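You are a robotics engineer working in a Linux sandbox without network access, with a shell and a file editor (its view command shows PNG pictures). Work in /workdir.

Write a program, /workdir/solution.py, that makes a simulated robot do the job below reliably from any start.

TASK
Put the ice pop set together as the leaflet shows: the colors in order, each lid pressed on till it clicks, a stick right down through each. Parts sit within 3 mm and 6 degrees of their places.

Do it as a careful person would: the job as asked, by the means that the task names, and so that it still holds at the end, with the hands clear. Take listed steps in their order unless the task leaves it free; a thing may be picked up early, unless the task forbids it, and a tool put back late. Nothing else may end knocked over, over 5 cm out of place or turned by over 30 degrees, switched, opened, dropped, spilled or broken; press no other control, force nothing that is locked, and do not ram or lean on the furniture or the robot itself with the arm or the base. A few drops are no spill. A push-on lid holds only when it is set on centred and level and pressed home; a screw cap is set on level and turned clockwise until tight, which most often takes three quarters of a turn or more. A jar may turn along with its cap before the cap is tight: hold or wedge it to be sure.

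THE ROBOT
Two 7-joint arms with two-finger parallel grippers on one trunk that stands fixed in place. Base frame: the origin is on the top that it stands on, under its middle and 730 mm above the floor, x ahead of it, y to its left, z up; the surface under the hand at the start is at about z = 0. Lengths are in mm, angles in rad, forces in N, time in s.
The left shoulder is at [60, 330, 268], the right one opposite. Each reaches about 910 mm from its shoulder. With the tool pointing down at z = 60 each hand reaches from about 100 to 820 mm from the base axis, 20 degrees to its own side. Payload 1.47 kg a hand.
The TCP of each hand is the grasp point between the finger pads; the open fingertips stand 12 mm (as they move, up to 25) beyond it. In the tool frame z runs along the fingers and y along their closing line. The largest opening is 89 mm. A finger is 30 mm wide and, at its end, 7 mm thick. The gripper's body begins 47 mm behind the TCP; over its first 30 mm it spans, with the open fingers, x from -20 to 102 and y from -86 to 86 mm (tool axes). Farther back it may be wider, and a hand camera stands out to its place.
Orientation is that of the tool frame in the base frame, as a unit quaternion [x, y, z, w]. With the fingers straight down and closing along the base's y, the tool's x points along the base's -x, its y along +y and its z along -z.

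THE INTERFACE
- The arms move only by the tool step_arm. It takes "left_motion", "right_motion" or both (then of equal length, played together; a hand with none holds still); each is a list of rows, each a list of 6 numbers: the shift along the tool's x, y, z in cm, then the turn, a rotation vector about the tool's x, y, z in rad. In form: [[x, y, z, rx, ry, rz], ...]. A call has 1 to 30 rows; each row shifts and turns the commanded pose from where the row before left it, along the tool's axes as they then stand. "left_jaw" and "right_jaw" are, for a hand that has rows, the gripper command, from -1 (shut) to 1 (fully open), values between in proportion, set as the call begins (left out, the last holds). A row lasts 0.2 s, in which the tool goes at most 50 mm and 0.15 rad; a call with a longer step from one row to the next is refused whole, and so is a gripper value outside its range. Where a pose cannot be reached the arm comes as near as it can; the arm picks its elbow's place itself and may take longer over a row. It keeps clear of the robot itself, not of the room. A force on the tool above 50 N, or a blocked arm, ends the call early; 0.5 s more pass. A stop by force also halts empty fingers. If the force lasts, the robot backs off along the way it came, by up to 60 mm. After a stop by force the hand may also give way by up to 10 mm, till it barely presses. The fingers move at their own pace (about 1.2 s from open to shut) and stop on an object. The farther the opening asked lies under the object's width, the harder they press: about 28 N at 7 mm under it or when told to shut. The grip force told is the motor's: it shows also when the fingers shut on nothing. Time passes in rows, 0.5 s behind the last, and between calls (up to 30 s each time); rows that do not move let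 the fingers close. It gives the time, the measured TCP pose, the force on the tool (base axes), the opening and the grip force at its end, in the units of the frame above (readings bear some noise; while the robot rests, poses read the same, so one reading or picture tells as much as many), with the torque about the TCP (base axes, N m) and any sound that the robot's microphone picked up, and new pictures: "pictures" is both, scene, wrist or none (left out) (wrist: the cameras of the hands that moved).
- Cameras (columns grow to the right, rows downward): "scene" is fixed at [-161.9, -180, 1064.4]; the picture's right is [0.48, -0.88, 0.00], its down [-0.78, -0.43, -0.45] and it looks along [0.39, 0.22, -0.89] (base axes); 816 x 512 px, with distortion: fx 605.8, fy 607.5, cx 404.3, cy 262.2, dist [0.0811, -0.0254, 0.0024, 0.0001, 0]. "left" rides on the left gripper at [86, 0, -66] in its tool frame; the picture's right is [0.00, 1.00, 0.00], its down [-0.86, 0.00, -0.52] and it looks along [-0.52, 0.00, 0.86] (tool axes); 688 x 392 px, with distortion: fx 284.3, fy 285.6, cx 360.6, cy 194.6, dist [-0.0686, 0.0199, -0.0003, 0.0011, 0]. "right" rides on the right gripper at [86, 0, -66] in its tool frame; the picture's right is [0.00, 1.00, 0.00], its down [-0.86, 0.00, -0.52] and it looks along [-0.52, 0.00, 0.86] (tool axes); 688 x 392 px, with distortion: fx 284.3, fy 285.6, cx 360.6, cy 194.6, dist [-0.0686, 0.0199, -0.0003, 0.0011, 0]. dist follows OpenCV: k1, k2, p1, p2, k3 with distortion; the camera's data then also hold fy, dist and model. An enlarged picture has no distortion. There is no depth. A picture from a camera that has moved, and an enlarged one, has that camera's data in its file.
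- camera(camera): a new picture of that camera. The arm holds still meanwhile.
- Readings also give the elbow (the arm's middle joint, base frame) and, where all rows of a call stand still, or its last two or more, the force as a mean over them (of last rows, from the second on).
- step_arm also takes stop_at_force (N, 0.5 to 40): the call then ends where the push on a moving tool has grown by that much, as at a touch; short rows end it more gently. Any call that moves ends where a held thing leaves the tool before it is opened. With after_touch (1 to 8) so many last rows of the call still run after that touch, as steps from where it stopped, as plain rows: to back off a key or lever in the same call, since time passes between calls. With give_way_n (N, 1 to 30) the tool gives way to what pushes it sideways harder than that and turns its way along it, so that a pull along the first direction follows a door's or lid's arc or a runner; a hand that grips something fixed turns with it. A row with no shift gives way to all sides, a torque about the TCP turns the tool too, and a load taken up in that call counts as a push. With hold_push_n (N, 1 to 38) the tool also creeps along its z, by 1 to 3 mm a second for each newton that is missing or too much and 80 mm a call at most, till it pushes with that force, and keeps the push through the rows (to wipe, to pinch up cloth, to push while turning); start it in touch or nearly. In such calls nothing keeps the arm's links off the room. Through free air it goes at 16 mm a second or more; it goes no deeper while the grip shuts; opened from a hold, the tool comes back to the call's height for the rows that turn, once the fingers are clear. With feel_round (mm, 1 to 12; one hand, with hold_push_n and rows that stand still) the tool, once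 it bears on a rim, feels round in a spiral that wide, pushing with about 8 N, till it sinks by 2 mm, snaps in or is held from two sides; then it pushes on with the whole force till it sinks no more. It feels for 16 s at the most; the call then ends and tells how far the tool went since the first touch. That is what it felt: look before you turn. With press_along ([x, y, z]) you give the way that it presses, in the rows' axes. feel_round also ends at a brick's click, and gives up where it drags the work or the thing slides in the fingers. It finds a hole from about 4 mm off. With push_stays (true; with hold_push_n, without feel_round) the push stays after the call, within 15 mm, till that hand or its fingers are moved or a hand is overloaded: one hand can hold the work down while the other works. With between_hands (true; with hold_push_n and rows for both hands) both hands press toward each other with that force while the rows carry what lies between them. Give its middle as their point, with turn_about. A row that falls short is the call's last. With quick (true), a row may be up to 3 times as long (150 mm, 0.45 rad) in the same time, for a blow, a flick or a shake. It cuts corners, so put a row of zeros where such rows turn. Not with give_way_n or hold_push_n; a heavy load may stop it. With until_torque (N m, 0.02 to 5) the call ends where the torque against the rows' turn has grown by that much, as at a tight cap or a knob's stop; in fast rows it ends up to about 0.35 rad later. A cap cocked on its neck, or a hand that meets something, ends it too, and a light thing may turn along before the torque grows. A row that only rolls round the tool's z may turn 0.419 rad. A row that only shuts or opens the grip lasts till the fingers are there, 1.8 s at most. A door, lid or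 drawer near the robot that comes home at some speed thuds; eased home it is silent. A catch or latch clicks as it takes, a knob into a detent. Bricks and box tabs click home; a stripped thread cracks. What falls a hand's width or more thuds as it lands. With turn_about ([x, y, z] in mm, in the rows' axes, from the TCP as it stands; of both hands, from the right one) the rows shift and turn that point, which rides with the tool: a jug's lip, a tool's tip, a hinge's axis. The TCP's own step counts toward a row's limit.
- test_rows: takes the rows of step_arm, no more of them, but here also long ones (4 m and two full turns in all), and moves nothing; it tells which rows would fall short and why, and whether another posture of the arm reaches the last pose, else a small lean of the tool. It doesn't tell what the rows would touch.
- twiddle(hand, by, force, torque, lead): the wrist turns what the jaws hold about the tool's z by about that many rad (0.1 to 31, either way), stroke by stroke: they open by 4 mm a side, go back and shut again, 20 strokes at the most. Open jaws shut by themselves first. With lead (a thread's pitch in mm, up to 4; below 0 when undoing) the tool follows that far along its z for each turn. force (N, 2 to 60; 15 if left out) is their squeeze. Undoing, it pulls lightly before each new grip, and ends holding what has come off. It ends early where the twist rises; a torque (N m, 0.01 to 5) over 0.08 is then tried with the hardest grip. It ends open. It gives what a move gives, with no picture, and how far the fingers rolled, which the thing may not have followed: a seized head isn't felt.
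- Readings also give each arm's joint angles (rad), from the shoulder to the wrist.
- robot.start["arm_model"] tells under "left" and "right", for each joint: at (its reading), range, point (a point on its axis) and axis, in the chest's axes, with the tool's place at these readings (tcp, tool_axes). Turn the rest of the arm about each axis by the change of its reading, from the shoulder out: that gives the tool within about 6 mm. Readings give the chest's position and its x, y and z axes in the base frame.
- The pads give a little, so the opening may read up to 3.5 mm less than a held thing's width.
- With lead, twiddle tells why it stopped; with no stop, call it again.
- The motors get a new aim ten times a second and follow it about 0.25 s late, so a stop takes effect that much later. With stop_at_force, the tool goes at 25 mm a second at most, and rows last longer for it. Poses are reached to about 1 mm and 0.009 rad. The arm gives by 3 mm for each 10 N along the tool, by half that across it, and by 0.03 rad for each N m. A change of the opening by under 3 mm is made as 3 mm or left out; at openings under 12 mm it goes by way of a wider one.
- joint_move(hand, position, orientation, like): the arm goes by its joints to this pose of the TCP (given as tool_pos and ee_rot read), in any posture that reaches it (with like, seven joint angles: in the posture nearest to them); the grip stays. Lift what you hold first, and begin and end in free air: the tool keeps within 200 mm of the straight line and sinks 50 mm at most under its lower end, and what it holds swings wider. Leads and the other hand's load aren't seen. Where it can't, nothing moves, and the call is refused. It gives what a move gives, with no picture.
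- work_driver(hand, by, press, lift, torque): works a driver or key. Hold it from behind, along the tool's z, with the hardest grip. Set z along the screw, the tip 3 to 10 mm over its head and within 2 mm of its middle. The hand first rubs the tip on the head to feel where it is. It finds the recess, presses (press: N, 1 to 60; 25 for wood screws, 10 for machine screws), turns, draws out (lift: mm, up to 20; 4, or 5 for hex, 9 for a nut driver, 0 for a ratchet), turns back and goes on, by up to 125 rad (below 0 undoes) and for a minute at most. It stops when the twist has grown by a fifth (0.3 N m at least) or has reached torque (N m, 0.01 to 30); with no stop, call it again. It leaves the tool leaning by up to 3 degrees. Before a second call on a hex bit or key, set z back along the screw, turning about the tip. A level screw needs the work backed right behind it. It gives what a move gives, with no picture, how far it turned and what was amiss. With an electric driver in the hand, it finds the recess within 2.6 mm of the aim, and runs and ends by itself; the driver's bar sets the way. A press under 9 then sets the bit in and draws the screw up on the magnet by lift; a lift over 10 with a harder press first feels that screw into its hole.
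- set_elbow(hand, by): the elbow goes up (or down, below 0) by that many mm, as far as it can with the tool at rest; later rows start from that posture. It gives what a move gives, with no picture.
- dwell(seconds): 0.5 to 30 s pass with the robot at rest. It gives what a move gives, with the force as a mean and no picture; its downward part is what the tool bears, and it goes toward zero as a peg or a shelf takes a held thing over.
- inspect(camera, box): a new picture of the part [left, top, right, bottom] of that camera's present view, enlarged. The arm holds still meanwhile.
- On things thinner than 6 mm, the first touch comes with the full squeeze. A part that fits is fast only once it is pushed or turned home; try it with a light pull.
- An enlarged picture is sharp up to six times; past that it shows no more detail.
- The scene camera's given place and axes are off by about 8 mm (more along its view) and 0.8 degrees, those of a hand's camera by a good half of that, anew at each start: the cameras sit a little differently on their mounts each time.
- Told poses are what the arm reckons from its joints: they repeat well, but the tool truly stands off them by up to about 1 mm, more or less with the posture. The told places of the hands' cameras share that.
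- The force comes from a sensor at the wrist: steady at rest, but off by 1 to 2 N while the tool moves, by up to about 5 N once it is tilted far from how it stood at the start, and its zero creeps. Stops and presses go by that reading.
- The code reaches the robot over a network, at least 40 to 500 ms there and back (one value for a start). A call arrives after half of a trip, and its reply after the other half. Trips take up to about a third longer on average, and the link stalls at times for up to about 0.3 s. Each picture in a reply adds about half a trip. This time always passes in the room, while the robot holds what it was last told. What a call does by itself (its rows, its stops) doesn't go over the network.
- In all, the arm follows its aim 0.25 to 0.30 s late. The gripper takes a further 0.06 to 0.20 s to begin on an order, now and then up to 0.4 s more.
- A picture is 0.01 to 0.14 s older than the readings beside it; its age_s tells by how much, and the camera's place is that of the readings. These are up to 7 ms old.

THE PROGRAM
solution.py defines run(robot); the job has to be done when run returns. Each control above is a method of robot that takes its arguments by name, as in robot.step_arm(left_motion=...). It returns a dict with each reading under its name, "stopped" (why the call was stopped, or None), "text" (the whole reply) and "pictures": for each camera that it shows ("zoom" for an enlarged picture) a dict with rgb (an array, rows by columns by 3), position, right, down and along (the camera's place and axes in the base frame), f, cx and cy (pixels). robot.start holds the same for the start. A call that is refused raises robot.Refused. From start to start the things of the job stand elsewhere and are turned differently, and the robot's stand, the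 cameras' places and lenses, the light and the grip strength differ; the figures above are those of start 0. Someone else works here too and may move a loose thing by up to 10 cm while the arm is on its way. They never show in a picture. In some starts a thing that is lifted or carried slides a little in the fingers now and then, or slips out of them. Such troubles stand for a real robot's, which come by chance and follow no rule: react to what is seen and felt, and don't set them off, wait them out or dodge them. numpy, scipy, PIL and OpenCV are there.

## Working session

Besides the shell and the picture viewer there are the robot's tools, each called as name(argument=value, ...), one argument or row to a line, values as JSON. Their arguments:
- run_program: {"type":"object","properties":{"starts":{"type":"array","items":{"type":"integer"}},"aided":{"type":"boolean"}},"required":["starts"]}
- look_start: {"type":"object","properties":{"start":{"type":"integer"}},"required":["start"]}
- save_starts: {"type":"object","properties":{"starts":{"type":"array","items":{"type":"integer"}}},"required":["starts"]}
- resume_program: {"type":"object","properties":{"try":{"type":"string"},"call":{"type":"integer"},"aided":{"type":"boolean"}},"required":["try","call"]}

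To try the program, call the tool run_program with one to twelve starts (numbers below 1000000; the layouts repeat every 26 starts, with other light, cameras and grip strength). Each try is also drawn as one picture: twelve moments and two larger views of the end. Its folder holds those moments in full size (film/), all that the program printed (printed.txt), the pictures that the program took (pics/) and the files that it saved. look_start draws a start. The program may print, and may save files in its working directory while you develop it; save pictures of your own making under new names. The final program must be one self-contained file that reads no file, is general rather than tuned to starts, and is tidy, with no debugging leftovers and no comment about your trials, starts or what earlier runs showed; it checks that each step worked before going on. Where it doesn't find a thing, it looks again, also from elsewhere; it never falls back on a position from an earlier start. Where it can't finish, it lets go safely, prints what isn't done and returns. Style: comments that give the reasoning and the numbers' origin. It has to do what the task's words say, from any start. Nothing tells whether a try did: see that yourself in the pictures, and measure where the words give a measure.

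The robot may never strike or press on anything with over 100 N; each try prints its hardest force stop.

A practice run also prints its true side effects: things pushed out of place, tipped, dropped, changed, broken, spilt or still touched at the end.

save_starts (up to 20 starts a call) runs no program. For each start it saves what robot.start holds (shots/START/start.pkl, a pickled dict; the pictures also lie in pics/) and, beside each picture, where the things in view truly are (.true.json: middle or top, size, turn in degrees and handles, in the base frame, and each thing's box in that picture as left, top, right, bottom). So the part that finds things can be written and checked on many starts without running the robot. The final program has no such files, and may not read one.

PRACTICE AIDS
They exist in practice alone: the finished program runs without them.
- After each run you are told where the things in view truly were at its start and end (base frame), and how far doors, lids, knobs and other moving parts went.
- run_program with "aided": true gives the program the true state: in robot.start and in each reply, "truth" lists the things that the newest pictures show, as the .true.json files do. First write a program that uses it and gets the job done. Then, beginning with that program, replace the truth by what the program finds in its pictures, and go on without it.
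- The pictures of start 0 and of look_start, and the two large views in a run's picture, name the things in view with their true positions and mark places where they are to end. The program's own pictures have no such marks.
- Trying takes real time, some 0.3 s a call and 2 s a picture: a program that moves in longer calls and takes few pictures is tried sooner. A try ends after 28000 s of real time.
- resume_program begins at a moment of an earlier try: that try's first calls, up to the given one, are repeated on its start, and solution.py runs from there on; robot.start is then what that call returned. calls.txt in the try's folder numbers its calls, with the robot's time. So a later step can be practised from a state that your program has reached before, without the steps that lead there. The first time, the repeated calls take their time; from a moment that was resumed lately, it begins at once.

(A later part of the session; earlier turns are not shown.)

```bash
cd /workdir && cat src/b_vision.py src/c_fitting.py
```

```text
# ---------------------------------------------------------------------------------------------
# Pictures
# ---------------------------------------------------------------------------------------------

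# Each paint's hue and how far it strays in light and shade, once the table is made gray.
HUES = {"red": (1, 9), "orange": (22, 8), "yellow": (46, 11), "green": (135, 22),
        "purple": (272, 25), "teal": (186, 18), "brown": (18, 14), "wood": (30, 12)}
TOOL_TO_CAMERA = frame((86.5, 0, -67), 0, -31.1) @ frame(yaw=90)   # as the robot tells it


def smoothstep(values, low, high):
    return np.clip((values - low) / (high - low), 0, 1)


class View:
    """A picture with its camera. mount is the camera's true pose in its told one; gray is the
    table's colour, which a wide picture measures for itself."""

    def __init__(self, picture, mount, gap, gray=None, robot=(), arm=None):
        self.arm = arm
        self.robot = list(robot)        # the robot's own links as they stood, which may be in view
        self.told = np.eye(4)
        axes = np.column_stack([picture[name] for name in ("right", "down", "along")])
        self.told[:3, :3] = Rotation.from_matrix(axes).as_matrix()
        self.told[:3, 3] = picture["position"]
        self.focal = np.array([picture["f"], picture.get("fy", picture["f"])])
        self.centre = np.array([picture["cx"], picture["cy"]])
        self.lens = np.array(picture.get("dist", np.zeros(5)), float)
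        self.height, self.width = picture["rgb"].shape[:2]
        self.remount(mount)
        self.mask_fingers(gap)
        rgb = cv2.GaussianBlur(picture["rgb"].astype(np.float32), (0, 0), 0.8)
        self.gray = self._table_colour(rgb) if gray is None else gray
        self.rgb = rgb / self.gray.astype(np.float32)          # the table is now about (1, 1, 1)
        self.hue, self.saturation, self.value = cv2.split(cv2.cvtColor(self.rgb, cv2.COLOR_RGB2HSV))
        self._maps = {}

    def remount(self, mount):
        self.pose = self.told @ mount
        self.eye = self.pose[:3, 3]

    def mask_fingers(self, gap):
        fingers = self.draw(finger_shape(gap), self.told @ inverse(TOOL_TO_CAMERA))
        self.clear = ~cv2.dilate(fingers, np.ones((3, 3)), iterations=int(self.focal[0] / 40)).astype(bool)

    def with_gap(self, gap):
        view = copy.copy(self)
        view.mask_fingers(gap)
        return view

    def from_tool(self, tool):
        """The same camera with the tool elsewhere, to tell what it would see from there."""
        view = copy.copy(self)
        view.told = tool @ TOOL_TO_CAMERA
        view.remount(np.eye(4))
        return view

    def sees(self, points, obstacles, step):
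        pixels = self.project(points)
        seen = sample(self.clear.astype(np.uint8), pixels[None])[0] > 0
        seen[seen] = ~obstacles.hide(points[seen], self.eye, step)
        return seen

    def _table_colour(self, rgb):
        """The table is the commonest gray; the paper is twice as light, the fingers are black."""
        pixels = rgb[self.clear][::7]
        top = pixels.max(1)
        grays = pixels[(np.ptp(pixels, axis=1) < 0.26 * top) & (top > 45) & (top < 165)]
        if len(grays) < 100:
            return np.full(3, 100.0)
        level = grays.mean(1)
        return np.median(grays[abs(level / np.percentile(level, 40) - 1) < 0.25], axis=0)

    def project(self, points):
        local = (points - self.eye) @ self.pose[:3, :3]
        x, y = np.moveaxis(local[..., :2] / np.maximum(local[..., 2:], 5.0), -1, 0)
        k1, k2, p1, p2 = self.lens[:4]
        r = np.minimum(x * x + y * y, 2.5)      # the lens formula holds within the picture only
        gain = 1 + r * (k1 + r * k2)
        bent = np.stack([x * gain + 2 * p1 * x * y * (r < 2.5) + p2 * (r + 2 * x * x) * (r < 2.5),
                         y * gain + p1 * (r + 2 * y * y) * (r < 2.5) + 2 * p2 * x * y * (r < 2.5)], -1)
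        return bent * self.focal + self.centre

    def onto(self, pixels, z):
        """Where the pixels' rays meet the level z."""
        matrix = np.array([[self.focal[0], 0, self.centre[0]], [0, self.focal[1], self.centre[1]],
                           [0, 0, 1]])
        flat = cv2.undistortPoints(np.array(pixels, float).reshape(-1, 1, 2), matrix, self.lens)
        rays = np.c_[flat[:, 0], np.ones(len(flat))] @ self.pose[:3, :3].T
        return self.eye + rays * ((z - self.eye[2]) / np.minimum(rays[:, 2], -1e-3))[:, None]

    def inside(self, pixels, margin=0):
        return ((pixels >= margin) & (pixels <= (self.width - 1 - margin,
                                                 self.height - 1 - margin))).all(-1)

    def scale_at(self, point):
        """Pixels to the mm at that point."""
        return self.focal[0] / max((point - self.eye) @ self.pose[:3, 2], 30.0)

    def draw(self, shape, pose, window=None):
        """The shape's silhouette as a mask of the picture, or of a (left, top, right, bottom)."""
        left, top, right, bottom = window or (0, 0, self.width, self.height)
        mask = np.zeros((bottom - top, right - left), np.uint8)
        loops = [(piece.corners, 1) for piece in shape.pieces] + [(h, 0) for h in shape.holes]
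        for corners, paint in loops:
            pixels = self._in_front(carry(pose, corners))
            if len(pixels):
                hull = cv2.convexHull(np.rint((pixels - (left, top)) * 16).astype(np.int32))
                cv2.fillConvexPoly(mask, hull, paint, shift=4)
        return mask

    def _in_front(self, points):
        """The pixels of those points that are in front of the camera."""
        return np.clip(self.project(points[(points - self.eye) @ self.pose[:3, 2] > 5]), -8000, 8000)

    def silhouette(self, thing):
        return self.draw(thing.shape, thing.pose)

    def window(self, thing, grow=0.0):
        """(left, top, right, bottom) round the thing within the picture; None if out of view."""
        pixels = self._in_front(carry(thing.pose, thing.shape.corners))
        if not len(pixels):
            return None
        margin = grow * np.ptp(pixels, axis=0).min() + 3
        low = np.maximum(pixels.min(0) - margin, 0).astype(int)
        high = np.minimum(pixels.max(0) + margin, (self.width, self.height)).astype(int)
        return (*low.tolist(), *high.tolist()) if (high - low > 4).all() else None

    def _hue_match(self, paint):
        hue, spread = HUES[paint]
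        return 1 / (1 + (wrapped(self.hue - hue) / (1.2 * spread)) ** 4)

    def likeness(self, paint):
        """How much each pixel looks like that paint, from 0 to 1."""
        if ("likeness", paint) not in self._maps:
            if paint == "white":
                # White in shade is no lighter than the table in the light, so compare it with
                # the table close by.
                table = self.table_mask().astype(np.float32)
                nearby = ((cv2.GaussianBlur(table * self.value, (0, 0), 9) + 0.01)
                          / (cv2.GaussianBlur(table, (0, 0), 9) + 0.01))
                like = smoothstep(self.value / nearby, 1.12, 1.4) * smoothstep(-self.saturation, -0.3, -0.2)
            else:
                like = self._hue_match(paint) * smoothstep(self.value, 0.08, 0.16)
                if paint == "brown":
                    like *= smoothstep(self.saturation, 0.2, 0.35) * smoothstep(-self.value, -1.15, -0.85)
                elif paint in COLOURS[:3]:
                    like *= smoothstep(self.saturation, 0.35, 0.5)
                else:
                    like *= smoothstep(self.saturation, 0.2, 0.35)
            self._maps["likeness", paint] = like.astype(np.float32)
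        return self._maps["likeness", paint]

    def slopes(self, paint, blur, coarse):
        """The height of steps in that paint, along the columns and along the rows. The likeness
        ignores shading, which suits a coarse search; the plain amount puts edges where they are."""
        key = "slopes", paint, blur, coarse
        if key not in self._maps:
            if paint == "light":
                amount = self.value
            elif paint == "any":
                red, green, blue = cv2.split(self.rgb)
                level = (red + green + blue) / 3 + 0.2
                amount = cv2.merge([0.8 * np.log(level), (red - blue) / level,
                                    (green - (red + blue) / 2) / level])
            elif paint == "white":
                amount = self.rgb.min(2)
            elif coarse:
                amount = self.likeness(paint)
            else:
                amount = self._hue_match(paint) * self.saturation * self.value
            amount = cv2.GaussianBlur(amount.astype(np.float32), (0, 0), blur)
            self._maps[key] = np.dstack(np.gradient(amount, axis=(1, 0))) * np.float32(2.5 * np.hypot(blur, 1))
        return self._maps[key]

    def table_mask(self):
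        level = cv2.GaussianBlur(self.value, (0, 0), 1.2)
        slope = np.hypot(*np.gradient(np.log(level + 0.05)))
        plain = (self.saturation < 0.2) & (level > 0.45) & (slope < 0.025) & self.clear
        labels, count = ndimage.label(plain)
        ids = 1 + np.flatnonzero(np.bincount(labels.ravel(), minlength=count + 1)[1:] > 1500)
        if not len(ids):
            return np.zeros_like(plain)
        return np.isin(labels, ids[np.array(ndimage.median(level, labels, ids)) < 1.22])


def find_table(views):
    """The gray table's four edges, from its wooden rim, as (outward normal, distance from the
    origin, whether it was seen). For an edge out of view, the distance is that of the farthest
    bit of table in view."""
    tops, rims = [], []
    for view in views:
        table = view.table_mask()
        wood = (abs(wrapped(view.hue - 30)) < 14) & (view.saturation > 0.3) & (view.value > 0.9)
        beside = cv2.dilate(table.astype(np.uint8), np.ones((11, 11))).astype(bool)
        first = wood & ~cv2.erode(wood.astype(np.uint8), np.ones((3, 3))).astype(bool)
        for found, mask, stride in ((tops, table, 23), (rims, first & beside & view.clear, 1)):
            pixels = np.argwhere(mask)[::stride, ::-1]
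            if len(pixels):
                points = view.onto(pixels, 0.0)
                found.append(points[np.linalg.norm(points - view.eye, axis=1) < 1100, :2])
    if not tops or not rims:
        return []
    tops, rims = np.vstack(tops), np.vstack(rims)

    def edge(angle):
        """The count of rim points on the best line with little table beyond it, and its place."""
        normal = np.array([np.cos(np.radians(angle)), np.sin(np.radians(angle))])
        most, bound = np.percentile(tops @ normal, [88, 98])
        counts, places = np.histogram(rims @ normal, np.arange(most, bound + 300, 4.0))
        counts = np.convolve(counts, [1, 2, 1], "same")
        return counts.max(), places[counts.argmax()], normal, bound

    square = max(np.arange(0, 90, 0.5),
                 key=lambda angle: sum(edge(angle + 90 * k)[0] ** 2 for k in range(4)))
    sides = []
    for angle in square + 90 * np.arange(4):
        count, place, normal, bound = edge(angle)
        sides.append((np.r_[normal, 0.0], place if count > 60 else bound, count > 60))
    return sides


# ---------------------------------------------------------------------------------------------
# Measuring: a part's edges are fitted to those in the pictures
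# ---------------------------------------------------------------------------------------------

def sample(image, pixels, outside=0.0):
    """The image at an array of pixels (rows x columns x 2), interpolated."""
    return cv2.remap(image, pixels.astype(np.float32), None, cv2.INTER_LINEAR,
                     borderMode=cv2.BORDER_CONSTANT, borderValue=[outside] * 4)


class Edges:
    """Points on the edges that a view should show of a thing: where they lie on the thing, the
    way inward in the picture and the paint that lies that way."""

    def __init__(self, view, thing, others):
        shape, pose = thing.shape, thing.pose
        loops = [(paint, loop, False) for paint, loop in shape.marks]
        for piece in shape.pieces if shape.silhouette else ():
            pixels = view.project(carry(pose, piece.corners)).astype(np.float32)
            order = cv2.convexHull(pixels, clockwise=True, returnPoints=False)[:, 0]
            loops.append((thing.paint if shape.silhouette == "own" else "any", piece.corners[order], True))
        covered = view.draw(shape, pose)
        for other in others.things if thing.paint in COLOURS else ():
            if other.paint == thing.paint:      # a lid has no outline against its mold
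                covered |= view.silhouette(other)
        itself = Solids([thing])
        self.scale = view.scale_at(thing.middle)
        spacing = max(1.0, 3.0 / self.scale)
        points, normals, paints = [], [], []
        for paint, loop, is_silhouette in loops:
            loop = np.vstack([loop, loop[:1]])
            run = np.r_[0, np.cumsum(np.linalg.norm(np.diff(loop, axis=0), axis=1))]
            stops = np.arange(spacing / 2, run[-1], max(spacing, run[-1] / 300))
            here, ahead = (np.column_stack([np.interp(stops + by, run, c) for c in loop.T])
                           for by in (0, 0.02))
            pixels = view.project(carry(pose, here))
            way = view.project(carry(pose, ahead)) - pixels
            inward = unit(way)[:, ::-1] * (1, -1)
            keep = view.inside(pixels, 6) & (sample(view.clear.astype(np.uint8), pixels[None])[0] > 0)
            keep &= np.linalg.norm(way, axis=1) > 0.004 * self.scale      # not end on
            if is_silhouette:
                keep &= sample(covered, (pixels - 2.5 * inward)[None])[0] == 0
            elif paint == "any":
                keep &= ~itself.hide(carry(pose, here), view.eye, margin=-0.3)
            points.append(here[keep])
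            normals.append(inward[keep])
            paints += [paint] * int(keep.sum())
        points, normals = np.vstack(points), np.vstack(normals)
        keep = ~others.hide(carry(pose, points), view.eye)
        if shape.blind:
            keep &= ~shape.blind(points)
        self.view, self.points, self.normals = view, points[keep], normals[keep]
        self.paints = np.array(paints, dtype=str)[keep]

    def steps(self, pixels, blur, coarse=False):
        """By how much the paint rises inward, at rows of trial pixels for the points."""
        rise = np.zeros(pixels.shape[:2], np.float32)
        for paint in set(self.paints):
            mine = self.paints == paint
            slopes = sample(self.view.slopes(paint, blur, coarse), pixels[:, mine])
            half = slopes.shape[2] // 2
            across = (slopes[..., :half] * self.normals[mine, :1]
                      + slopes[..., half:] * self.normals[mine, 1:])
            rise[:, mine] = across[..., 0] if half == 1 else np.linalg.norm(across, axis=2)
        return rise

    def match(self, pose, reach):
        """Looks up to reach pixels to both sides for the true edge; near ones count for more."""
        pixels = self.view.project(carry(pose, self.points))
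        offsets = np.arange(-reach - 1, reach + 1.01, 0.5)
        rise = self.steps(pixels + offsets[:, None, None] * self.normals, 0.8)
        before, here, after = rise[:-2], rise[1:-1], rise[2:]
        merit = here * ((here >= before) & (here > after)) / (1 + (offsets[1:-1, None] / reach * 2) ** 2)
        pick = merit.argmax(0), np.arange(len(pixels))
        bend = np.minimum(before[pick] - 2 * here[pick] + after[pick], -1e-6)
        found = offsets[1:-1][pick[0]] + 0.25 * (before[pick] - after[pick]) / bend
        self.found = pixels + np.clip(found, -reach - 1, reach + 1)[:, None] * self.normals
        self.weight = smoothstep(here[pick], 0.02, 0.08) * (merit[pick] > 0)

    def misses(self, pose, inset=0.0):
        offsets = self.view.project(carry(pose, self.points)) - self.found
        return (offsets * self.normals).sum(1) + inset * self.scale


class Doubt:
    """How far a thing may be from its pose: standard deviations along and round the axes of a
    frame. By default that is the thing's own frame."""

    def __init__(self, thing, spread, about=None):
        self.spread = np.maximum(np.array(spread, float), 1e-3)
        self.about = thing.pose if about is None else about
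        self.within = inverse(self.about) @ thing.pose

    def pose(self, step):
        return self.about @ screw(step) @ self.within


def snap(edges, doubt):
    """The step within the doubt that lays most edge points on edges: a random search that
    narrows round its best, on ever sharper pictures. It needs no close first guess."""
    random = np.random.default_rng(0)
    best = np.zeros(6)
    for narrowing in (1.6, 0.45, 0.15):
        def pixels_at(step):
            return edges.view.project(carry(doubt.pose(step), edges.points))
        pixels = pixels_at(best)
        flow = np.array([pixels_at(best + 0.1 * change) - pixels for change in np.diag(doubt.spread)]) * 10
        trials = random.normal(0, narrowing, (900, 6)) * (np.arange(900) > 0)[:, None]
        blur = np.clip(0.2 * narrowing * np.sqrt((flow ** 2).sum((0, 2)).mean()), 1.0, 8.0)
        rise = edges.steps(pixels + np.tensordot(trials, flow, 1), round(blur), coarse=True)
        doubtful = ((best / doubt.spread + trials) ** 2).sum(1)
        best = best + trials[(np.sqrt(np.maximum(rise, 0)).mean(1) - 0.002 * doubtful).argmax()] * doubt.spread
    return best


def fit(views, thing, others, spread, about=None, mount=None):
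    """Gives the thing's pose and the share of its edge that lies on an edge of the pictures.
    With mount, the camera's mount is fitted as well and comes as a third result."""
    doubt = Doubt(thing, spread, about)
    # The unknowns: the pose; how far bevels and blur set the edges in, which would otherwise pass
    # for distance; and the mount.
    scale = np.r_[doubt.spread, 0.3, [3.0] * 3, [0.6] * 3][:7 if mount is None else 13]
    state = np.zeros(len(scale))
    groups = []
    for view in views:
        edges = Edges(view, thing, others)
        if len(edges.points) >= 15:
            loose = doubt if mount is None else Doubt(thing, (5, 5, 3, 0.5, 0.5, 1.5))
            step = snap(edges, loose)
            edges = Edges(view, thing.at(loose.pose(step)), others)
            if len(edges.points) >= 15:
                edges.match(loose.pose(step), 4)
                groups.append(edges)
                state[:6] = step if mount is None else 0

    def misses(state):
        if mount is not None:
            for view in views:
                view.remount(mount @ screw(state[7:]))
        pose = doubt.pose(state[:6])
        return np.concatenate([edges.misses(pose, state[6]) for edges in groups])

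    for tolerances in ((6, 3, 1.5), (1.5, 1, 0.8), (0.8, 0.8, 0.8)):
        if groups:
            # Neighbouring points err together, by the pixel and by the model's faults alike.
            weight = np.concatenate([edges.weight / (2.5 + (0.5 * edges.scale) ** 2) for edges in groups])
            for tolerance in tolerances:
                now = misses(state)
                slope = np.column_stack([misses(state + 0.01 * change) - now for change in np.diag(scale)]) * 100
                trust = weight / (1 + (now / tolerance) ** 2)
                state = state - scale * np.linalg.solve(slope.T * trust @ slope + np.eye(len(scale)),
                                                        slope.T * trust @ now + state / scale)
            misses(state)
        pose = doubt.pose(state[:6])
        groups = [edges for edges in (Edges(edges.view, thing.at(pose), others) for edges in groups)
                  if len(edges.points)]
        for edges in groups:
            edges.match(pose, 3)
    found = [edges.weight * (abs(edges.misses(pose, state[6])) < 0.8 + 0.2 * edges.scale) for edges in groups]
    share = np.concatenate(found).mean() if found else 0.0
    return (pose, share) + (() if mount is None else (mount @ screw(state[7:]),))
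```

```bash
cd /workdir && cat src/d_finding.py src/g_survey.py
```

```text
# ---------------------------------------------------------------------------------------------
# Finding: patches of a part's paint suggest places, and its silhouette in all views decides
# ---------------------------------------------------------------------------------------------

def nudged(pose, forward, sideways, turn):
    """The pose slid over the table along its own heading, and turned on the spot."""
    base = frame((*pose[:2, 3], 0), yaw_of(pose))
    return base @ frame((forward, sideways, 0), turn) @ inverse(base) @ pose


class Search:
    """Looks for one thing in wide views. What the known things cover tells nothing either way."""

    def __init__(self, views, thing, known):
        self.thing = thing
        self.views = []
        for view in views:
            free, paint = view.clear.copy(), view.likeness(thing.paint)
            for other in known + view.robot:
                if view.window(other):
                    covered = cv2.dilate(view.draw(Shape(other.shape.pieces), other.pose), np.ones((5, 5))) > 0
                    if thing.paint in COLOURS and other.shape in (TRAY, STAND, PLATE):
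                        covered &= paint < 0.5      # the thing may stand in front of it, or lie on it
                    free &= ~covered
            self.views.append((view, free, paint * free))

    def overlap(self, pose, views=None):
        """The share that silhouette and paint have in common; less where little of it shows."""
        shape, common, joint = self.thing.shape, 0.0, 0.0
        for view, free, paint in views or self.views:
            window = view.window(self.thing.at(pose), grow=0.2)
            if window:
                part = np.s_[window[1]:window[3], window[0]:window[2]]
                drawn = view.draw(shape, pose, window) * free[part]
                due = drawn if shape.lit is None else drawn * (0.2 + 0.8 * view.draw(shape.lit, pose, window))
                whole = cv2.contourArea(cv2.convexHull(
                    view.project(carry(pose, (shape.lit or shape).corners)).astype(np.float32))) + 1
                common += (due * paint[part]).sum() / whole
                joint += (due + (1 - drawn) * paint[part]).sum() / whole
        return common / (joint + 0.3)

    def guesses(self, rest, allowed):
        """One pose for each patch of paint of about the right size."""
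        shape = self.thing.shape
        middle = carry(rest, shape.middle)
        for entry in self.views:
            view, _, paint = entry
            patches = cv2.morphologyEx((paint > 0.5).astype(np.uint8), cv2.MORPH_CLOSE, np.ones((5, 5)))
            _, _, stats, centres = cv2.connectedComponentsWithStats(patches)
            for area, centre in zip(stats[1:, cv2.CC_STAT_AREA], centres[1:]):
                at = view.onto(centre, middle[2])[0]
                if allowed(at) and 0.08 < area / (shape.radius * view.scale_at(at)) ** 2 < 6:
                    turns = np.arange(0, 360 if lean_of(rest) > 45 else shape.period or 1, 15)
                    poses = [frame(at, turn) @ shifted(rest, -middle) for turn in turns]
                    yield max(poses, key=lambda pose: self.overlap(pose, [entry]))

    def polish(self, pose):
        radius = self.thing.shape.radius
        score = self.overlap(pose)
        turns = self.thing.shape.period or lean_of(pose) > 45
        step = max(radius / 3, 12.0)
        while step > 1:
            moves = [(sign * step, 0, 0) for sign in (-1, 1)] + [(0, sign * step, 0) for sign in (-1, 1)]
            if turns:
                moves += [(0, 0, sign * np.degrees(step / radius)) for sign in (-1, 1)]
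            better, moved = max(((self.overlap(trial), trial) for trial in
                                 (nudged(pose, *move) for move in moves)), key=lambda pair: pair[0])
            if better > score + 1e-3:
                score, pose = better, moved
            else:
                step /= 2
        return score, pose

    def best(self, rest, allowed, tries=4):
        """(overlap, pose) of the likeliest places of the thing lying as in rest, best first."""
        ranked = sorted(((self.overlap(pose), pose) for pose in self.guesses(rest, allowed)),
                        key=lambda pair: -pair[0])
        found = []
        for score, pose in ranked:
            if len(found) < tries and score > 0.1 and all(
                    distance(pose, other) > 20 or angle_between(pose, other) > 30 for _, other in found):
                found.append(self.polish(pose))
        return sorted((pair for pair in found if allowed(pair[1][:3, 3])), key=lambda pair: -pair[0])


# ---------------------------------------------------------------------------------------------
# Finding the set
# ---------------------------------------------------------------------------------------------

HEADROOM = 330.0        # a hand this high clears the leaflet, the tallest thing on the table


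class Survey(Workplace):
    """Knows the parts of the set and finds them on the table."""

    def __init__(self, robot):
        super().__init__(robot)
        self.board = Thing("leaflet", BOARD, "white")
        self.tray = Thing("tray", TRAY, "teal")
        self.block = Thing("stick block", BLOCK, "brown")
        self.plate = Thing("rack plate", PLATE, "white")
        self.stands = [Thing("stand", STAND, "white") for _ in range(2)]
        self.molds = [Thing(colour + " mold", MOLD, colour) for colour in COLOURS]
        self.lids = [Thing(colour + " lid", LID, colour) for colour in COLOURS]
        self.sticks = [Thing("stick", STICK, "wood") for _ in COLOURS]
        # Large things come first: once found, they no longer confuse the search for the others.
        self.things = [self.board, self.tray, self.block, *self.sticks, self.plate, *self.molds,
                       *self.lids, *self.stands]
        self.cells = np.array(list(itertools.product(range(-240, 900, 60), range(-780, 781, 60), [20])), float)

    def find_everything(self):
        views = []
        for arm in self.arms:
            arm.view = View(self.robot.start["pictures"][arm.hand], arm.mount, arm.gap, robot=self.links(arm), arm=arm)
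            views.append(arm.view)
        for arm in self.arms:
            self.glide(arm, shifted(arm.pose, max(HEADROOM + 30 - arm.pose[2, 3], 0) * UP), gap=LOOKING_GAP,
                       pause=5)
            views.append(self.look(arm))
        self.sides = find_table(views)
        self.floor = HEADROOM - 50      # until the leaflet is found, it might be anywhere
        interest = np.ones(len(self.cells))
        for arm in self.arms:
            views += self.look_further(interest, [arm], 4)
            self.sides = find_table(views) or self.sides
        views = views[2:]
        self.identify(views, self.things)
        self.search(views, interest, [self.board, self.tray, self.plate])
        self.floor = STICK_LENGTH + 10
        for arm in self.arms[::-1]:
            self.calibrate(arm)
        # The same pictures show more once the cameras' true places are known.
        for view in views:
            view.remount(view.arm.mount)
        for thing in self.things:
            thing.pose = None
        self.search(views, interest, self.things)
        self.floor = 0.0

    def look_further(self, interest, arms, count=1):
        """Takes those pictures from above that show the most of the table's cells of interest,
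        and lowers the interest in what they show."""
        shoulders = np.array([arm.kinematics.shoulder for arm in self.arms])
        wanted = np.linalg.norm(self.cells[:, None, :2] - shoulders[:, :2], axis=2).min(1) < 780
        wanted &= self.on_table(self.cells)
        fixed = Solids(MAST + [arm.kinematics.column for arm in self.arms]
                       + [self.board] * (self.board.pose is not None))
        options, shows = [], []
        for arm in arms:
            foot = arm.kinematics.shoulder * (1, 1, 0)
            bearings = np.sign(foot[1]) * np.arange(-120, 91, 15)
            poses = [tool_down(carry(frame(foot, bearing), (radius, 0, HEADROOM + 45)), bearing + turn, 31)
                     for bearing in bearings for radius in (260, 400, 540) for turn in (90, 180, 270)]
            for pose, joints in zip(*self.stations(arm, poses)):
                if pose[1, 3] * np.sign(foot[1]) > -120:      # the far side is the other arm's
                    view = arm.view.from_tool(pose)
                    shown = unit(self.cells - view.eye)[:, 2] ** 4 * wanted
                    shown[shown < 0.1] = 0
                    shown[shown > 0] *= view.sees(self.cells[shown > 0], fixed, 50)
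                    options.append((arm, pose, joints))
                    shows.append(shown)
        chosen = []
        while options and len(chosen) < count:
            chosen.append((np.array(shows) @ interest).argmax())
            interest *= 1 - 0.8 * shows[chosen[-1]]
            shows[chosen[-1]] = 0 * interest
        views = []
        for arm, pose, _ in sorted((options[k] for k in chosen),
                                   key=lambda option: abs(option[2][0] - 2.5)):
            try:
                self.go(arm, pose)
            except Trouble:
                continue
            if arm.gap > LOOKING_GAP + 5:
                self.set_jaws(arm, LOOKING_GAP)
            views.append(self.look(arm))
        return views

    def search(self, views, interest, things):
        """Looks for those of the things that have no pose, in more pictures if need be."""
        for attempt in range(7):
            self.identify(views, [thing for thing in things if thing.pose is None])
            missing = [thing.name for thing in things if thing.pose is None]
            if not missing:
                return
            if attempt < 6:
                views += self.look_further(interest, [arm for arm in self.arms if not arm.load], 2)
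        raise Trouble("not found: " + ", ".join(missing))

    def find_again(self, things):
        """Looks for things that have been moved or dropped, first near where they were."""
        interest = 0.02 + sum(np.exp(-(np.linalg.norm(self.cells - thing.middle * (1, 1, 0), axis=1) / 130) ** 2)
                              for thing in things)
        for thing in things:
            thing.pose = None
        self.search(self.look_further(interest, [arm for arm in self.arms if not arm.load], 3), interest, things)

    def on_table(self, points):
        inside = np.linalg.norm(points[..., :2], axis=-1) < 1000
        for normal, place, seen in self.sides:
            inside &= points @ normal < place + (0 if seen else 300)
        return inside

    def identify(self, views, things):
        """Gives those of the things a pose that the views show well enough."""
        for thing in things:
            if thing.pose is not None:
                continue
            rests = [frame(pitch=BOARD_LEAN) if thing is self.board else UPRIGHT] * (thing.shape is not STICK)
            if thing.handled and thing.shape in FALLEN:
                rests.append(FALLEN[thing.shape])
            search = Search(views, thing, self.known(thing))
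            found = [pair for rest in rests for pair in search.best(rest, self.on_table)]
            score, pose = max(found, key=lambda pair: pair[0], default=(0, None))
            if score > 0.38:
                turn = 3 * (bool(thing.shape.period) or lean_of(pose) > 45)
                thing.pose, share = fit(views, thing.at(pose), Solids(self.known(thing)), (4, 4, 0, 0, 0, turn),
                                        frame(thing.at(pose).middle, yaw_of(pose)))
                note("identify", thing.name, round(score, 2), round(float(share), 2), thing.pose)
            else:
                note("not identified", thing.name, round(score, 2), pose)
            if thing is self.block and thing.pose is not None:
                for k, stick in enumerate(self.sticks):
                    stick.pose = thing.pose @ frame((STICK_PITCH * (k - 2), 0, BLOCK_HOLE_FLOOR))

    def calibrate(self, arm):
        """Finds where the camera truly sits, from pictures of one part from unlike sides. The
        plate's long crisp edges serve best; the tray does where the plate is hard to get at."""
        for thing in (self.plate, self.tray, self.plate, self.tray):
            poses = []
            for yaw, tilt, reach in itertools.product(range(0, 360, 20), (0, 25), (200, 260, 340)):
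                camera = tool_down((0, 0, 0), yaw, tilt) @ TOOL_TO_CAMERA
                # The fingers are below the picture's middle, so the part goes above it.
                poses.append(tool_down(thing.middle - carry(camera, (0, -0.2 * reach, reach)), yaw, tilt))
            poses, joints = self.stations(arm, poses)
            others = Solids(self.known(thing) + MAST + [each.kinematics.column for each in self.arms])
            points = carry(thing.pose, [(x, y, thing.shape.high[2]) for x in range(-140, 141, 35) for y in (-20, 20)])
            merit = np.array([arm.view.from_tool(pose).sees(points, others, 8).mean() for pose in poses])
            merit = (merit > 0.6) * (merit - poses[:, 2, 3] / 1000)
            turns = Rotation.from_matrix(poses[:, :3, :3]) if len(poses) else []
            chosen, unlike = [], np.ones(len(poses))
            while len(chosen) < 4 and (merit * unlike > 0.1).any():
                chosen.append((merit * unlike).argmax())
                unlike = np.minimum(unlike, (turns * turns[int(chosen[-1])].inv()).magnitude() / np.pi)
            views = []
            for k in sorted(chosen, key=lambda k: joints[k, 6]) if len(chosen) > 2 else ():
                try:
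                    self.go(arm, poses[k])
                except Trouble:
                    continue
                views.append(self.zoom(arm, carry(thing.pose, thing.shape.corners), 15))
            if len(views) > 2:
                pose, share, mount = fit(views, thing, others, (10, 10, 0.7, 0.1, 0.1, 2), mount=arm.mount)
                note("calibrate", arm.hand, thing.name, len(views), round(float(share), 2), pose, mount)
                if share > 0.6:
                    arm.mount, thing.pose = mount, pose
                    return
        raise Trouble(f"the {arm.hand} camera could not be calibrated")
```

```bash
cd /workdir && cat src/h_planning.py src/i_handling.py
```

```text
# ---------------------------------------------------------------------------------------------
# Planning: which hand takes a part, and how
# ---------------------------------------------------------------------------------------------

CRUISE = 100.0          # fingertips and loads travel this high, above the loose parts (82 at most)
SPARE = 16.0            # the jaws come down this much wider than the part


class Grip:
    """A way to hold a part that rests so: where it is that wide, at that point of its axis.
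    The fingers' lowest corner comes depth mm below the point. A tilted hand reaches nearer or
    farther, but has less of its pads on the part."""

    def __init__(self, width, point, depth, yaw, tilt, rest, cost):
        self.width, self.tilt, self.cost = width, tilt, cost + abs(tilt) / 2
        self.pinch = np.array([0, 0, point], float)
        sin, cos = np.sin(np.radians(tilt)), np.cos(np.radians(tilt))
        # The point lies on the pads, as far from their ends as from their lower sides.
        inset = depth / (cos + abs(sin))
        self.tool = (inverse(rest) @ tool_down(carry(rest, self.pinch), yaw, tilt)
                     @ frame((np.sign(sin) * (15 - inset), 0, inset - fingertip_reach(width))))


def grips(width, point, depth, yaw=0, tilts=(0, 15, -15, 30, -30), rest=UPRIGHT, cost=0.0):
    return [Grip(width, point, depth, yaw, tilt, rest, cost) for tilt in tilts]


GRIPS = {STAND: grips(12, 54, 12, yaw=90) + grips(56, 57, 12, cost=6),
         PLATE: grips(56, 5, 3.5, tilts=[0]),
         MOLD: grips(37, 74, 6.5),                  # by the neck, which stays above the plate
         LID: grips(16, 18.5, 6),                   # by the chimney; the tips press on the deck
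         STICK: grips(6, STICK_LENGTH - 15, 10)}
# A fallen part is taken with the hand tilted one way, and set upright with it tilted the other.
FALLEN_GRIPS = {STAND: grips(56, 50, 5.5, tilts=(30, 45, 60), rest=FALLEN[STAND]),
                MOLD: grips(43, 64, 14, tilts=(22, 37, 52), rest=FALLEN[MOLD]),
                STICK: grips(6, 105, 2.2, tilts=(15, 30, 45), rest=FALLEN[STICK])}


class Seat:
    """Where a part goes: at offset from the middle of its supports, depth mm after it enters.
    A seat without supports is a spot on the table."""

    def __init__(self, supports, offset, depth):
        self.supports, self.offset, self.depth = supports, offset, depth

    @property
    def pose(self):
        if len(self.supports) == 2:
            first, second = (support.pose[:3, 3] for support in self.supports)
            x, y, _ = second - first
            return frame((first + second) / 2, np.degrees(np.arctan2(y, x))) @ self.offset
        return self.supports[0].pose @ self.offset if self.supports else self.offset

    @property
    def rise(self):
        """From seated to the height at which the part arrives."""
        return max(CRUISE - self.pose[2, 3], self.depth + 35)


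class Plan:
    """Which hand takes the part with which grip, and how the tool stands at both ends."""

    def __init__(self, cost, arm, grip, pick, place, seat):
        self.cost, self.arm, self.grip = cost, arm, grip
        self.pick, self.place, self.seat = pick, place, seat


class Planner(Survey):
    """Plans how a part gets to its seat."""

    def __init__(self, robot):
        super().__init__(robot)
        self.failed = []            # (arm, tool pose) that did not work

    def approach(self, arm, grip, part, pose, rise, but=()):
        """The cost and tool pose of the best way to come straight down on a part that lies so,
        of those that its symmetry allows."""
        tools = np.array([pose @ frame(yaw=turn) @ grip.tool
                          for turn in np.arange(0, 360, part.shape.period or 15)])
        tools = [tool for tool in tools if tool[2, 2] < -0.2 and abs(tool[2, 1]) < 0.15
                 and not any(who is arm and distance(tool, bad) < 25 and angle_between(tool, bad) < 20
                             for who, bad in self.failed)]
        if not tools:
            return np.inf, None
        joints, reached = self.reach(arm, [shifted(tool, height * UP) for tool in tools
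                                           for height in (0, 15, rise / 2, rise)])
        joints, reached = joints.reshape(-1, 4, 7), reached.reshape(-1, 4).all(1)
        reached &= abs(np.diff(joints, axis=1)).max((1, 2)) < 0.8
        if not reached.any():
            return np.inf, None
        tools, joints, kin = np.array(tools)[reached], joints[reached], arm.kinematics
        room = self.room(arm, grip.width + SPARE, [part, *but], floor=0.0)
        clear = room.clearance(joints.reshape(-1, 7), True).reshape(-1, 4)
        slack = np.minimum(joints - kin.low, kin.high - joints).min((1, 2))
        costs = (np.where(clear.min(1) > 2, np.maximum(20 - clear, 0).sum(1) / 2, np.inf)
                 + 40 * np.maximum(0.3 - slack, 0) + 20 * np.maximum(1.1 - joints[..., 3].min(1), 0)
                 + abs(joints[:, 0, 6] - arm.joints[6]) / 4)
        return costs.min(), tools[costs.argmin()]

    def ways_to(self, part, pose):
        """(cost, arm, grip, tool pose) of each way to take the part from that pose."""
        table = GRIPS if lean_of(pose) < 45 else FALLEN_GRIPS
        ways = [(*self.approach(arm, grip, part, pose, CRUISE), arm, grip)
                for arm, grip in itertools.product(self.arms, table[part.shape])]
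        return sorted(((cost + grip.cost, arm, grip, tool) for cost, tool, arm, grip in ways
                       if np.isfinite(cost)), key=lambda way: way[0])

    def plan(self, part, ways, seat):
        """The best plan to take the part to the seat in one of these ways; None if there is none."""
        best, pressed = None, part.shape is LID and bool(seat.supports)
        for first, arm, grip, pick in ways:
            # Only level fingertips press a lid on evenly.
            if not (pressed and grip.tilt) and not (best and best.cost < first):
                second, place = self.approach(arm, grip, part, seat.pose, seat.rise, seat.supports * pressed)
                if first + second < (best.cost if best else np.inf):
                    best = Plan(first + second, arm, grip, pick, place, seat)
        return best

    def free_spots(self, part):
        """Seats on the table with room round them, those nearest to the part and tray first."""
        spots = np.array(list(itertools.product(range(-100, 640, 30), range(-660, 661, 30), [0.0])))
        robot = MAST + [arm.kinematics.column for arm in self.arms]
        room = Solids(self.known(part) + robot).distance(spots + 15 * UP, 300) - part.shape.high[:2].max()
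        for normal, place, _ in self.sides:
            room = np.minimum(room, place - spots @ normal - part.shape.radius - 30)
        detour = sum(np.linalg.norm(spots - thing.pose[:3, 3], axis=1) for thing in (part, self.tray))
        chosen = []
        for k in np.argsort(detour / 8 - np.minimum(room, 70)):
            if room[k] > 30 and all(np.linalg.norm(spots[k] - spot) > 60 for spot in chosen):
                chosen.append(spots[k])
        return [Seat([], frame(spot, yaw), 0) for spot in chosen[:25]
                for yaw in np.arange(0, part.shape.period or 1, 45)]

    def route(self, part, seat):
        """The next move toward the seat. Where no one grip serves both ends, that is a move to a
        free spot from which another grip, or the other hand, goes on."""
        ways = self.ways_to(part, part.pose)
        best = self.plan(part, ways, seat)
        lowest = best.cost if best else np.inf
        for count, stop in enumerate(self.free_spots(part) if ways and part.shape is not STICK else ()):
            if lowest < 40 + 4 * count:
                break
            first = self.plan(part, ways, stop)
            second = first and self.plan(part, self.ways_to(part, stop.pose), seat)
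            if second and first.cost + second.cost + 30 < lowest:
                best, lowest = first, first.cost + second.cost + 30
        if not best:
            raise Trouble(f"no hand can take the {part.name} to its place")
        return best


# ---------------------------------------------------------------------------------------------
# Handling: measuring a part and its seat, picking it up and setting it in
# ---------------------------------------------------------------------------------------------

GOOD_FIT = 0.5          # share of a part's edge found in the picture; wrong places stay under 0.3
TOUCH = 5.0             # N; the force sensor errs by up to 3 N while the tool moves
SIDEWAYS_GIVE = 0.15    # mm/N, the arm's give across the tool


def landmarks(thing, near):
    """Points on the thing's edges; on a large thing only those close to that point."""
    loops = [loop for _, loop in thing.shape.marks] + [thing.shape.corners]
    points = carry(thing.pose, np.vstack(loops))
    if thing.shape.radius > 100:
        points = points[np.linalg.norm((points - near)[:, :2], axis=1) < 70]
    return points[::1 + len(points) // 60]


def lowest_point(tool, gap):
    return carry(tool, finger_shape(gap).corners)[:, 2].min()


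class Handler(Planner):
    """Moves one part at a time."""

    # Measuring ---------------------------------------------------------------------------------

    def vantage(self, arm, pose, thing, points):
        """Goes to that pose, or as far from it as needed to see these points of the thing. The
        tool keeps its direction, so that the arm errs there much as it does at the pose."""
        heading = frame(yaw=yaw_of(pose))[:3, :3]
        shifts = np.array(list(itertools.product((-50, 0, 35, 70, 110), (0, -70, 70), (0, 50, 110))), float)
        poses = np.array([shifted(pose, heading @ shift) for shift in shifts])
        joints, reached = self.reach(arm, poses)
        load = load_balls(arm.load.shape, arm.load.grip) if arm.load else ()
        clear = self.room(arm, arm.gap, load=load).clearance(joints)
        others = self.known(thing, arm.load) + MAST + [each.kinematics.column for each in self.arms]
        alike = Solids([other for other in self.sticks if other in others and thing.shape is STICK])
        merits = np.full(len(poses), -np.inf)
        camera = arm.view.with_gap(arm.gap)
        for k in np.flatnonzero(reached & (clear > 4)):
            view = camera.from_tool(poses[k])
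            held = [arm.load.at(poses[k] @ arm.load.grip)] if arm.load else []
            seen = view.sees(points, Solids(others + held), 6)
            seen &= ~alike.hide(points, 2 * points - view.eye, margin=5)    # no outline against its like
            merits[k] = min(seen.mean(), 0.85) - np.linalg.norm(shifts[k]) / 700 - max(14 - clear[k], 0) / 40
        best = merits.argmax()
        note("vantage", thing.name, shifts[best], merits[best], clear[best])
        self.go(arm, poses[best] if np.isfinite(merits[best]) else pose)

    def measure(self, arm, thing, points, spreads, about):
        """Fits the thing to an enlarged picture of these points; None if it is not there. One
        picture leaves some motions open, so a wider spread counts only if it fits clearly better."""
        view = self.zoom(arm, points, 12)
        others = Solids(self.known(thing) + self.links(arm))
        best, needed = None, GOOD_FIT
        for spread in spreads if view else ():
            if needed < 1:
                keep_case(view, thing, self.known(thing), spread, about)
                pose, share = fit([view], thing, others, spread, about)
                note("measure", thing.name, "share", share, "pose", pose, "change", inverse(about) @ pose @ inverse(thing.pose) @ about)
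                keep(view, thing.at(pose), self.known(thing))
                if share > needed:
                    best, needed = pose, share + 0.18
        return best

    def measure_resting(self, arm, thing, points):
        """Measures a thing that rests on the table or in the rack, so that its height is known."""
        standing = lean_of(thing.pose) < 45
        turn = 1.0 if thing.shape.radius > 100 else 2.5 * (bool(thing.shape.period) or not standing)
        lean = 1.5 * (thing.shape is STICK and standing)        # sticks stand loosely in their holes
        about = frame(points[points[:, 2] > np.median(points[:, 2]) - 1].mean(0), yaw_of(thing.pose))
        pose = self.measure(arm, thing, points, [(4, 4, 0.3, lean, lean, turn)], about)
        if pose is None:
            raise Missing(thing)
        thing.pose = shifted(pose, (thing.pose[2, 3] - pose[2, 3]) * UP)

    def measure_load(self, arm, grip):
        """Finds how the part lies in the hand. The pads centre it and square it up between them,
        but it can slide and swing along them."""
        self.check_load(arm, grip)
        part = arm.load
        about = arm.pose
        about[:3, 3] = carry(part.pose, grip.pinch)
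        turn = 0.7 * bool(part.shape.period)
        swing = {PLATE: 0.6, STICK: 1.5}.get(part.shape, 1.0)
        pose = self.measure(arm, part, carry(part.pose, part.shape.corners),
                            [(0.8, 0.5, 0.5, 0.4, swing, turn), (3, 0.5, 3, 0.4, 5 * swing, turn)], about)
        if pose is None:
            raise Trouble(f"the {part.name} does not lie in the hand as it should")
        part.pose, part.grip = pose, inverse(arm.pose) @ pose

    def check_load(self, arm, grip):
        """The opening reads up to 3.5 mm under a held thing's width."""
        if not max(grip.width - 4.5, 2) < arm.gap < grip.width + 2:
            raise Trouble(f"the {arm.hand} hand has no proper hold of the {arm.load.name}")

    def measure_seat(self, plan):
        """Measures the supports with the hand that will bring the part to them."""
        arm, seat = plan.arm, plan.seat
        for support in seat.supports:
            points = landmarks(support, seat.pose[:3, 3])
            self.vantage(arm, shifted(plan.place, seat.rise * UP), support, points)
            self.check_load(arm, plan.grip)
            self.measure_resting(arm, support, points)

    # Moving near things ------------------------------------------------------------------------

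    def align(self, arm, pose):
        """Goes to the pose, and takes up what the arm falls short of it."""
        if not self.glide(arm, pose, stride=20.0, pause=2):
            raise Trouble(f"the {arm.hand} arm was stopped: {self.readings['stopped']}")
        if distance(arm.pose, pose) > 3 or angle_between(arm.pose, pose) > 2:
            self.failed.append((arm, pose))
            raise Trouble(f"the {arm.hand} hand did not get to {np.round(pose[:3, 3])}")
        if np.linalg.norm(arm.pose[:2, 3] - pose[:2, 3]) > 0.7:
            self.glide(arm, pose, pause=2)

    def lower(self, arm, pose):
        """Straight down to the pose, or until it touches something; tells by how much it is short
        of the pose. A true touch stops the hand twice at the same height."""
        height = np.inf
        while height - arm.pose[2, 3] > 1:
            height = arm.pose[2, 3]
            if self.glide(arm, pose, stride=5.0, stop_at_force=TOUCH):
                break
        return arm.pose[2, 3] - pose[2, 3]

    def raise_hand(self, arm, by):
        self.glide(arm, shifted(arm.pose, by * UP), stride=15.0, pause=2)

    def press(self, arm, force):
        """Presses straight down until a click or that force, and eases off; tells whether it
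        clicked. The arm gives sideways under a load, which would drag the rack along, so the push
        grows in small steps, each of which takes that back."""
        def step(down):
            aim = shifted(line, (arm.pose[2, 3] - down - line[2, 3]) * UP)
            self.glide(arm, shifted(aim, SIDEWAYS_GIVE * (arm.force - zero) * (1, 1, 0)), pause=2)
            return (arm.force - zero)[2]

        line, zero = arm.pose, arm.force * (1, 1, 0)
        push, clicked = 0.0, False
        for _ in range(30):
            if clicked or push > force:
                break
            push = step(1.5)
            clicked = any(sound in self.readings["text"] for sound in ("snap", "click"))
        for _ in range(20):
            if push < 3:
                break
            push = step(-2.0)
        return clicked

    # Moving a part -----------------------------------------------------------------------------

    def pick(self, part, plan):
        arm, grip = plan.arm, plan.grip
        hold = inverse(part.pose) @ plan.pick
        tips = lowest_point(plan.pick, grip.width)
        over = carry(part.pose, part.shape.corners)[:, 2].max() + 6 - tips
        hover = max(over + 30, CRUISE + 10 - tips)
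        points = landmarks(part, part.middle)
        self.set_jaws(arm, grip.width + SPARE)
        self.vantage(arm, shifted(plan.pick, hover * UP), part, points)
        self.measure_resting(arm, part, points)
        target = part.pose @ hold
        self.travel(arm, shifted(target, hover * UP))
        self.align(arm, shifted(target, over * UP))
        if self.lower(arm, target) > 2:
            self.failed.append((arm, target))
            raise Trouble(f"the fingers met something on their way down to the {part.name}")
        self.glide(arm, gap=0, pause=2)
        part.handled = True
        arm.load, part.grip = part, inverse(arm.pose) @ part.pose
        # Shutting has pushed it to the middle between the pads.
        part.grip[1, 3] -= carry(part.grip, grip.pinch)[1]
        self.check_load(arm, grip)
        self.raise_hand(arm, CRUISE)
        self.measure_load(arm, grip)

    def seated_tool(self, arm, seat):
        """The tool's pose with its load in the seat, turned as little as its symmetry allows."""
        part = arm.load
        turn = yaw_of(inverse(seat.pose) @ part.pose)
        if part.shape.period:
            turn -= wrapped(turn, part.shape.period)
        return seat.pose @ frame(yaw=turn) @ inverse(part.grip)

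    def place(self, part, plan):
        arm, seat = plan.arm, plan.seat
        if seat.supports:
            self.measure_seat(plan)
        else:
            self.go(arm, shifted(plan.place, seat.rise * UP))
        self.travel(arm, shifted(self.seated_tool(arm, seat), seat.rise * UP))
        self.align(arm, shifted(self.seated_tool(arm, seat), (seat.depth + 18) * UP))
        self.measure_load(arm, plan.grip)
        target = self.seated_tool(arm, seat)
        self.align(arm, shifted(target, (seat.depth + 5) * UP))
        short = self.lower(arm, shifted(target, -8 * UP)) - 8
        note("touch", part.name, "off", arm.pose[:3, 3] - target[:3, 3])
        self.check_load(arm, plan.grip)
        if short > np.clip(seat.depth / 2, 4.5, 6):
            raise Trouble(f"the {part.name} does not go into its place")
        if part.shape is LID and seat.supports and not self.press(arm, 35):
            raise Trouble(f"the {part.name} did not click")
        self.let_go(arm, plan.grip.width + 10)
        part.pose = frame((*part.pose[:2, 3], seat.pose[2, 3]), yaw_of(part.pose))
        self.measure_resting(arm, part, landmarks(part, part.middle))
        note("placed", part.name, "off seat", inverse(seat.pose) @ part.pose, "in tray", inverse(self.tray.pose) @ part.pose)
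        part.seated = bool(seat.supports)

    def let_go(self, arm, gap):
        """Opens the jaws, and goes straight up until the fingers are clear of what they held."""
        top = carry(arm.load.pose, arm.load.shape.corners)[:, 2].max() if arm.load else 0
        self.glide(arm, gap=gap, pause=2)
        arm.load = None
        self.raise_hand(arm, max(max(top + 35, CRUISE + 10) - lowest_point(arm.pose, gap), 0))
```

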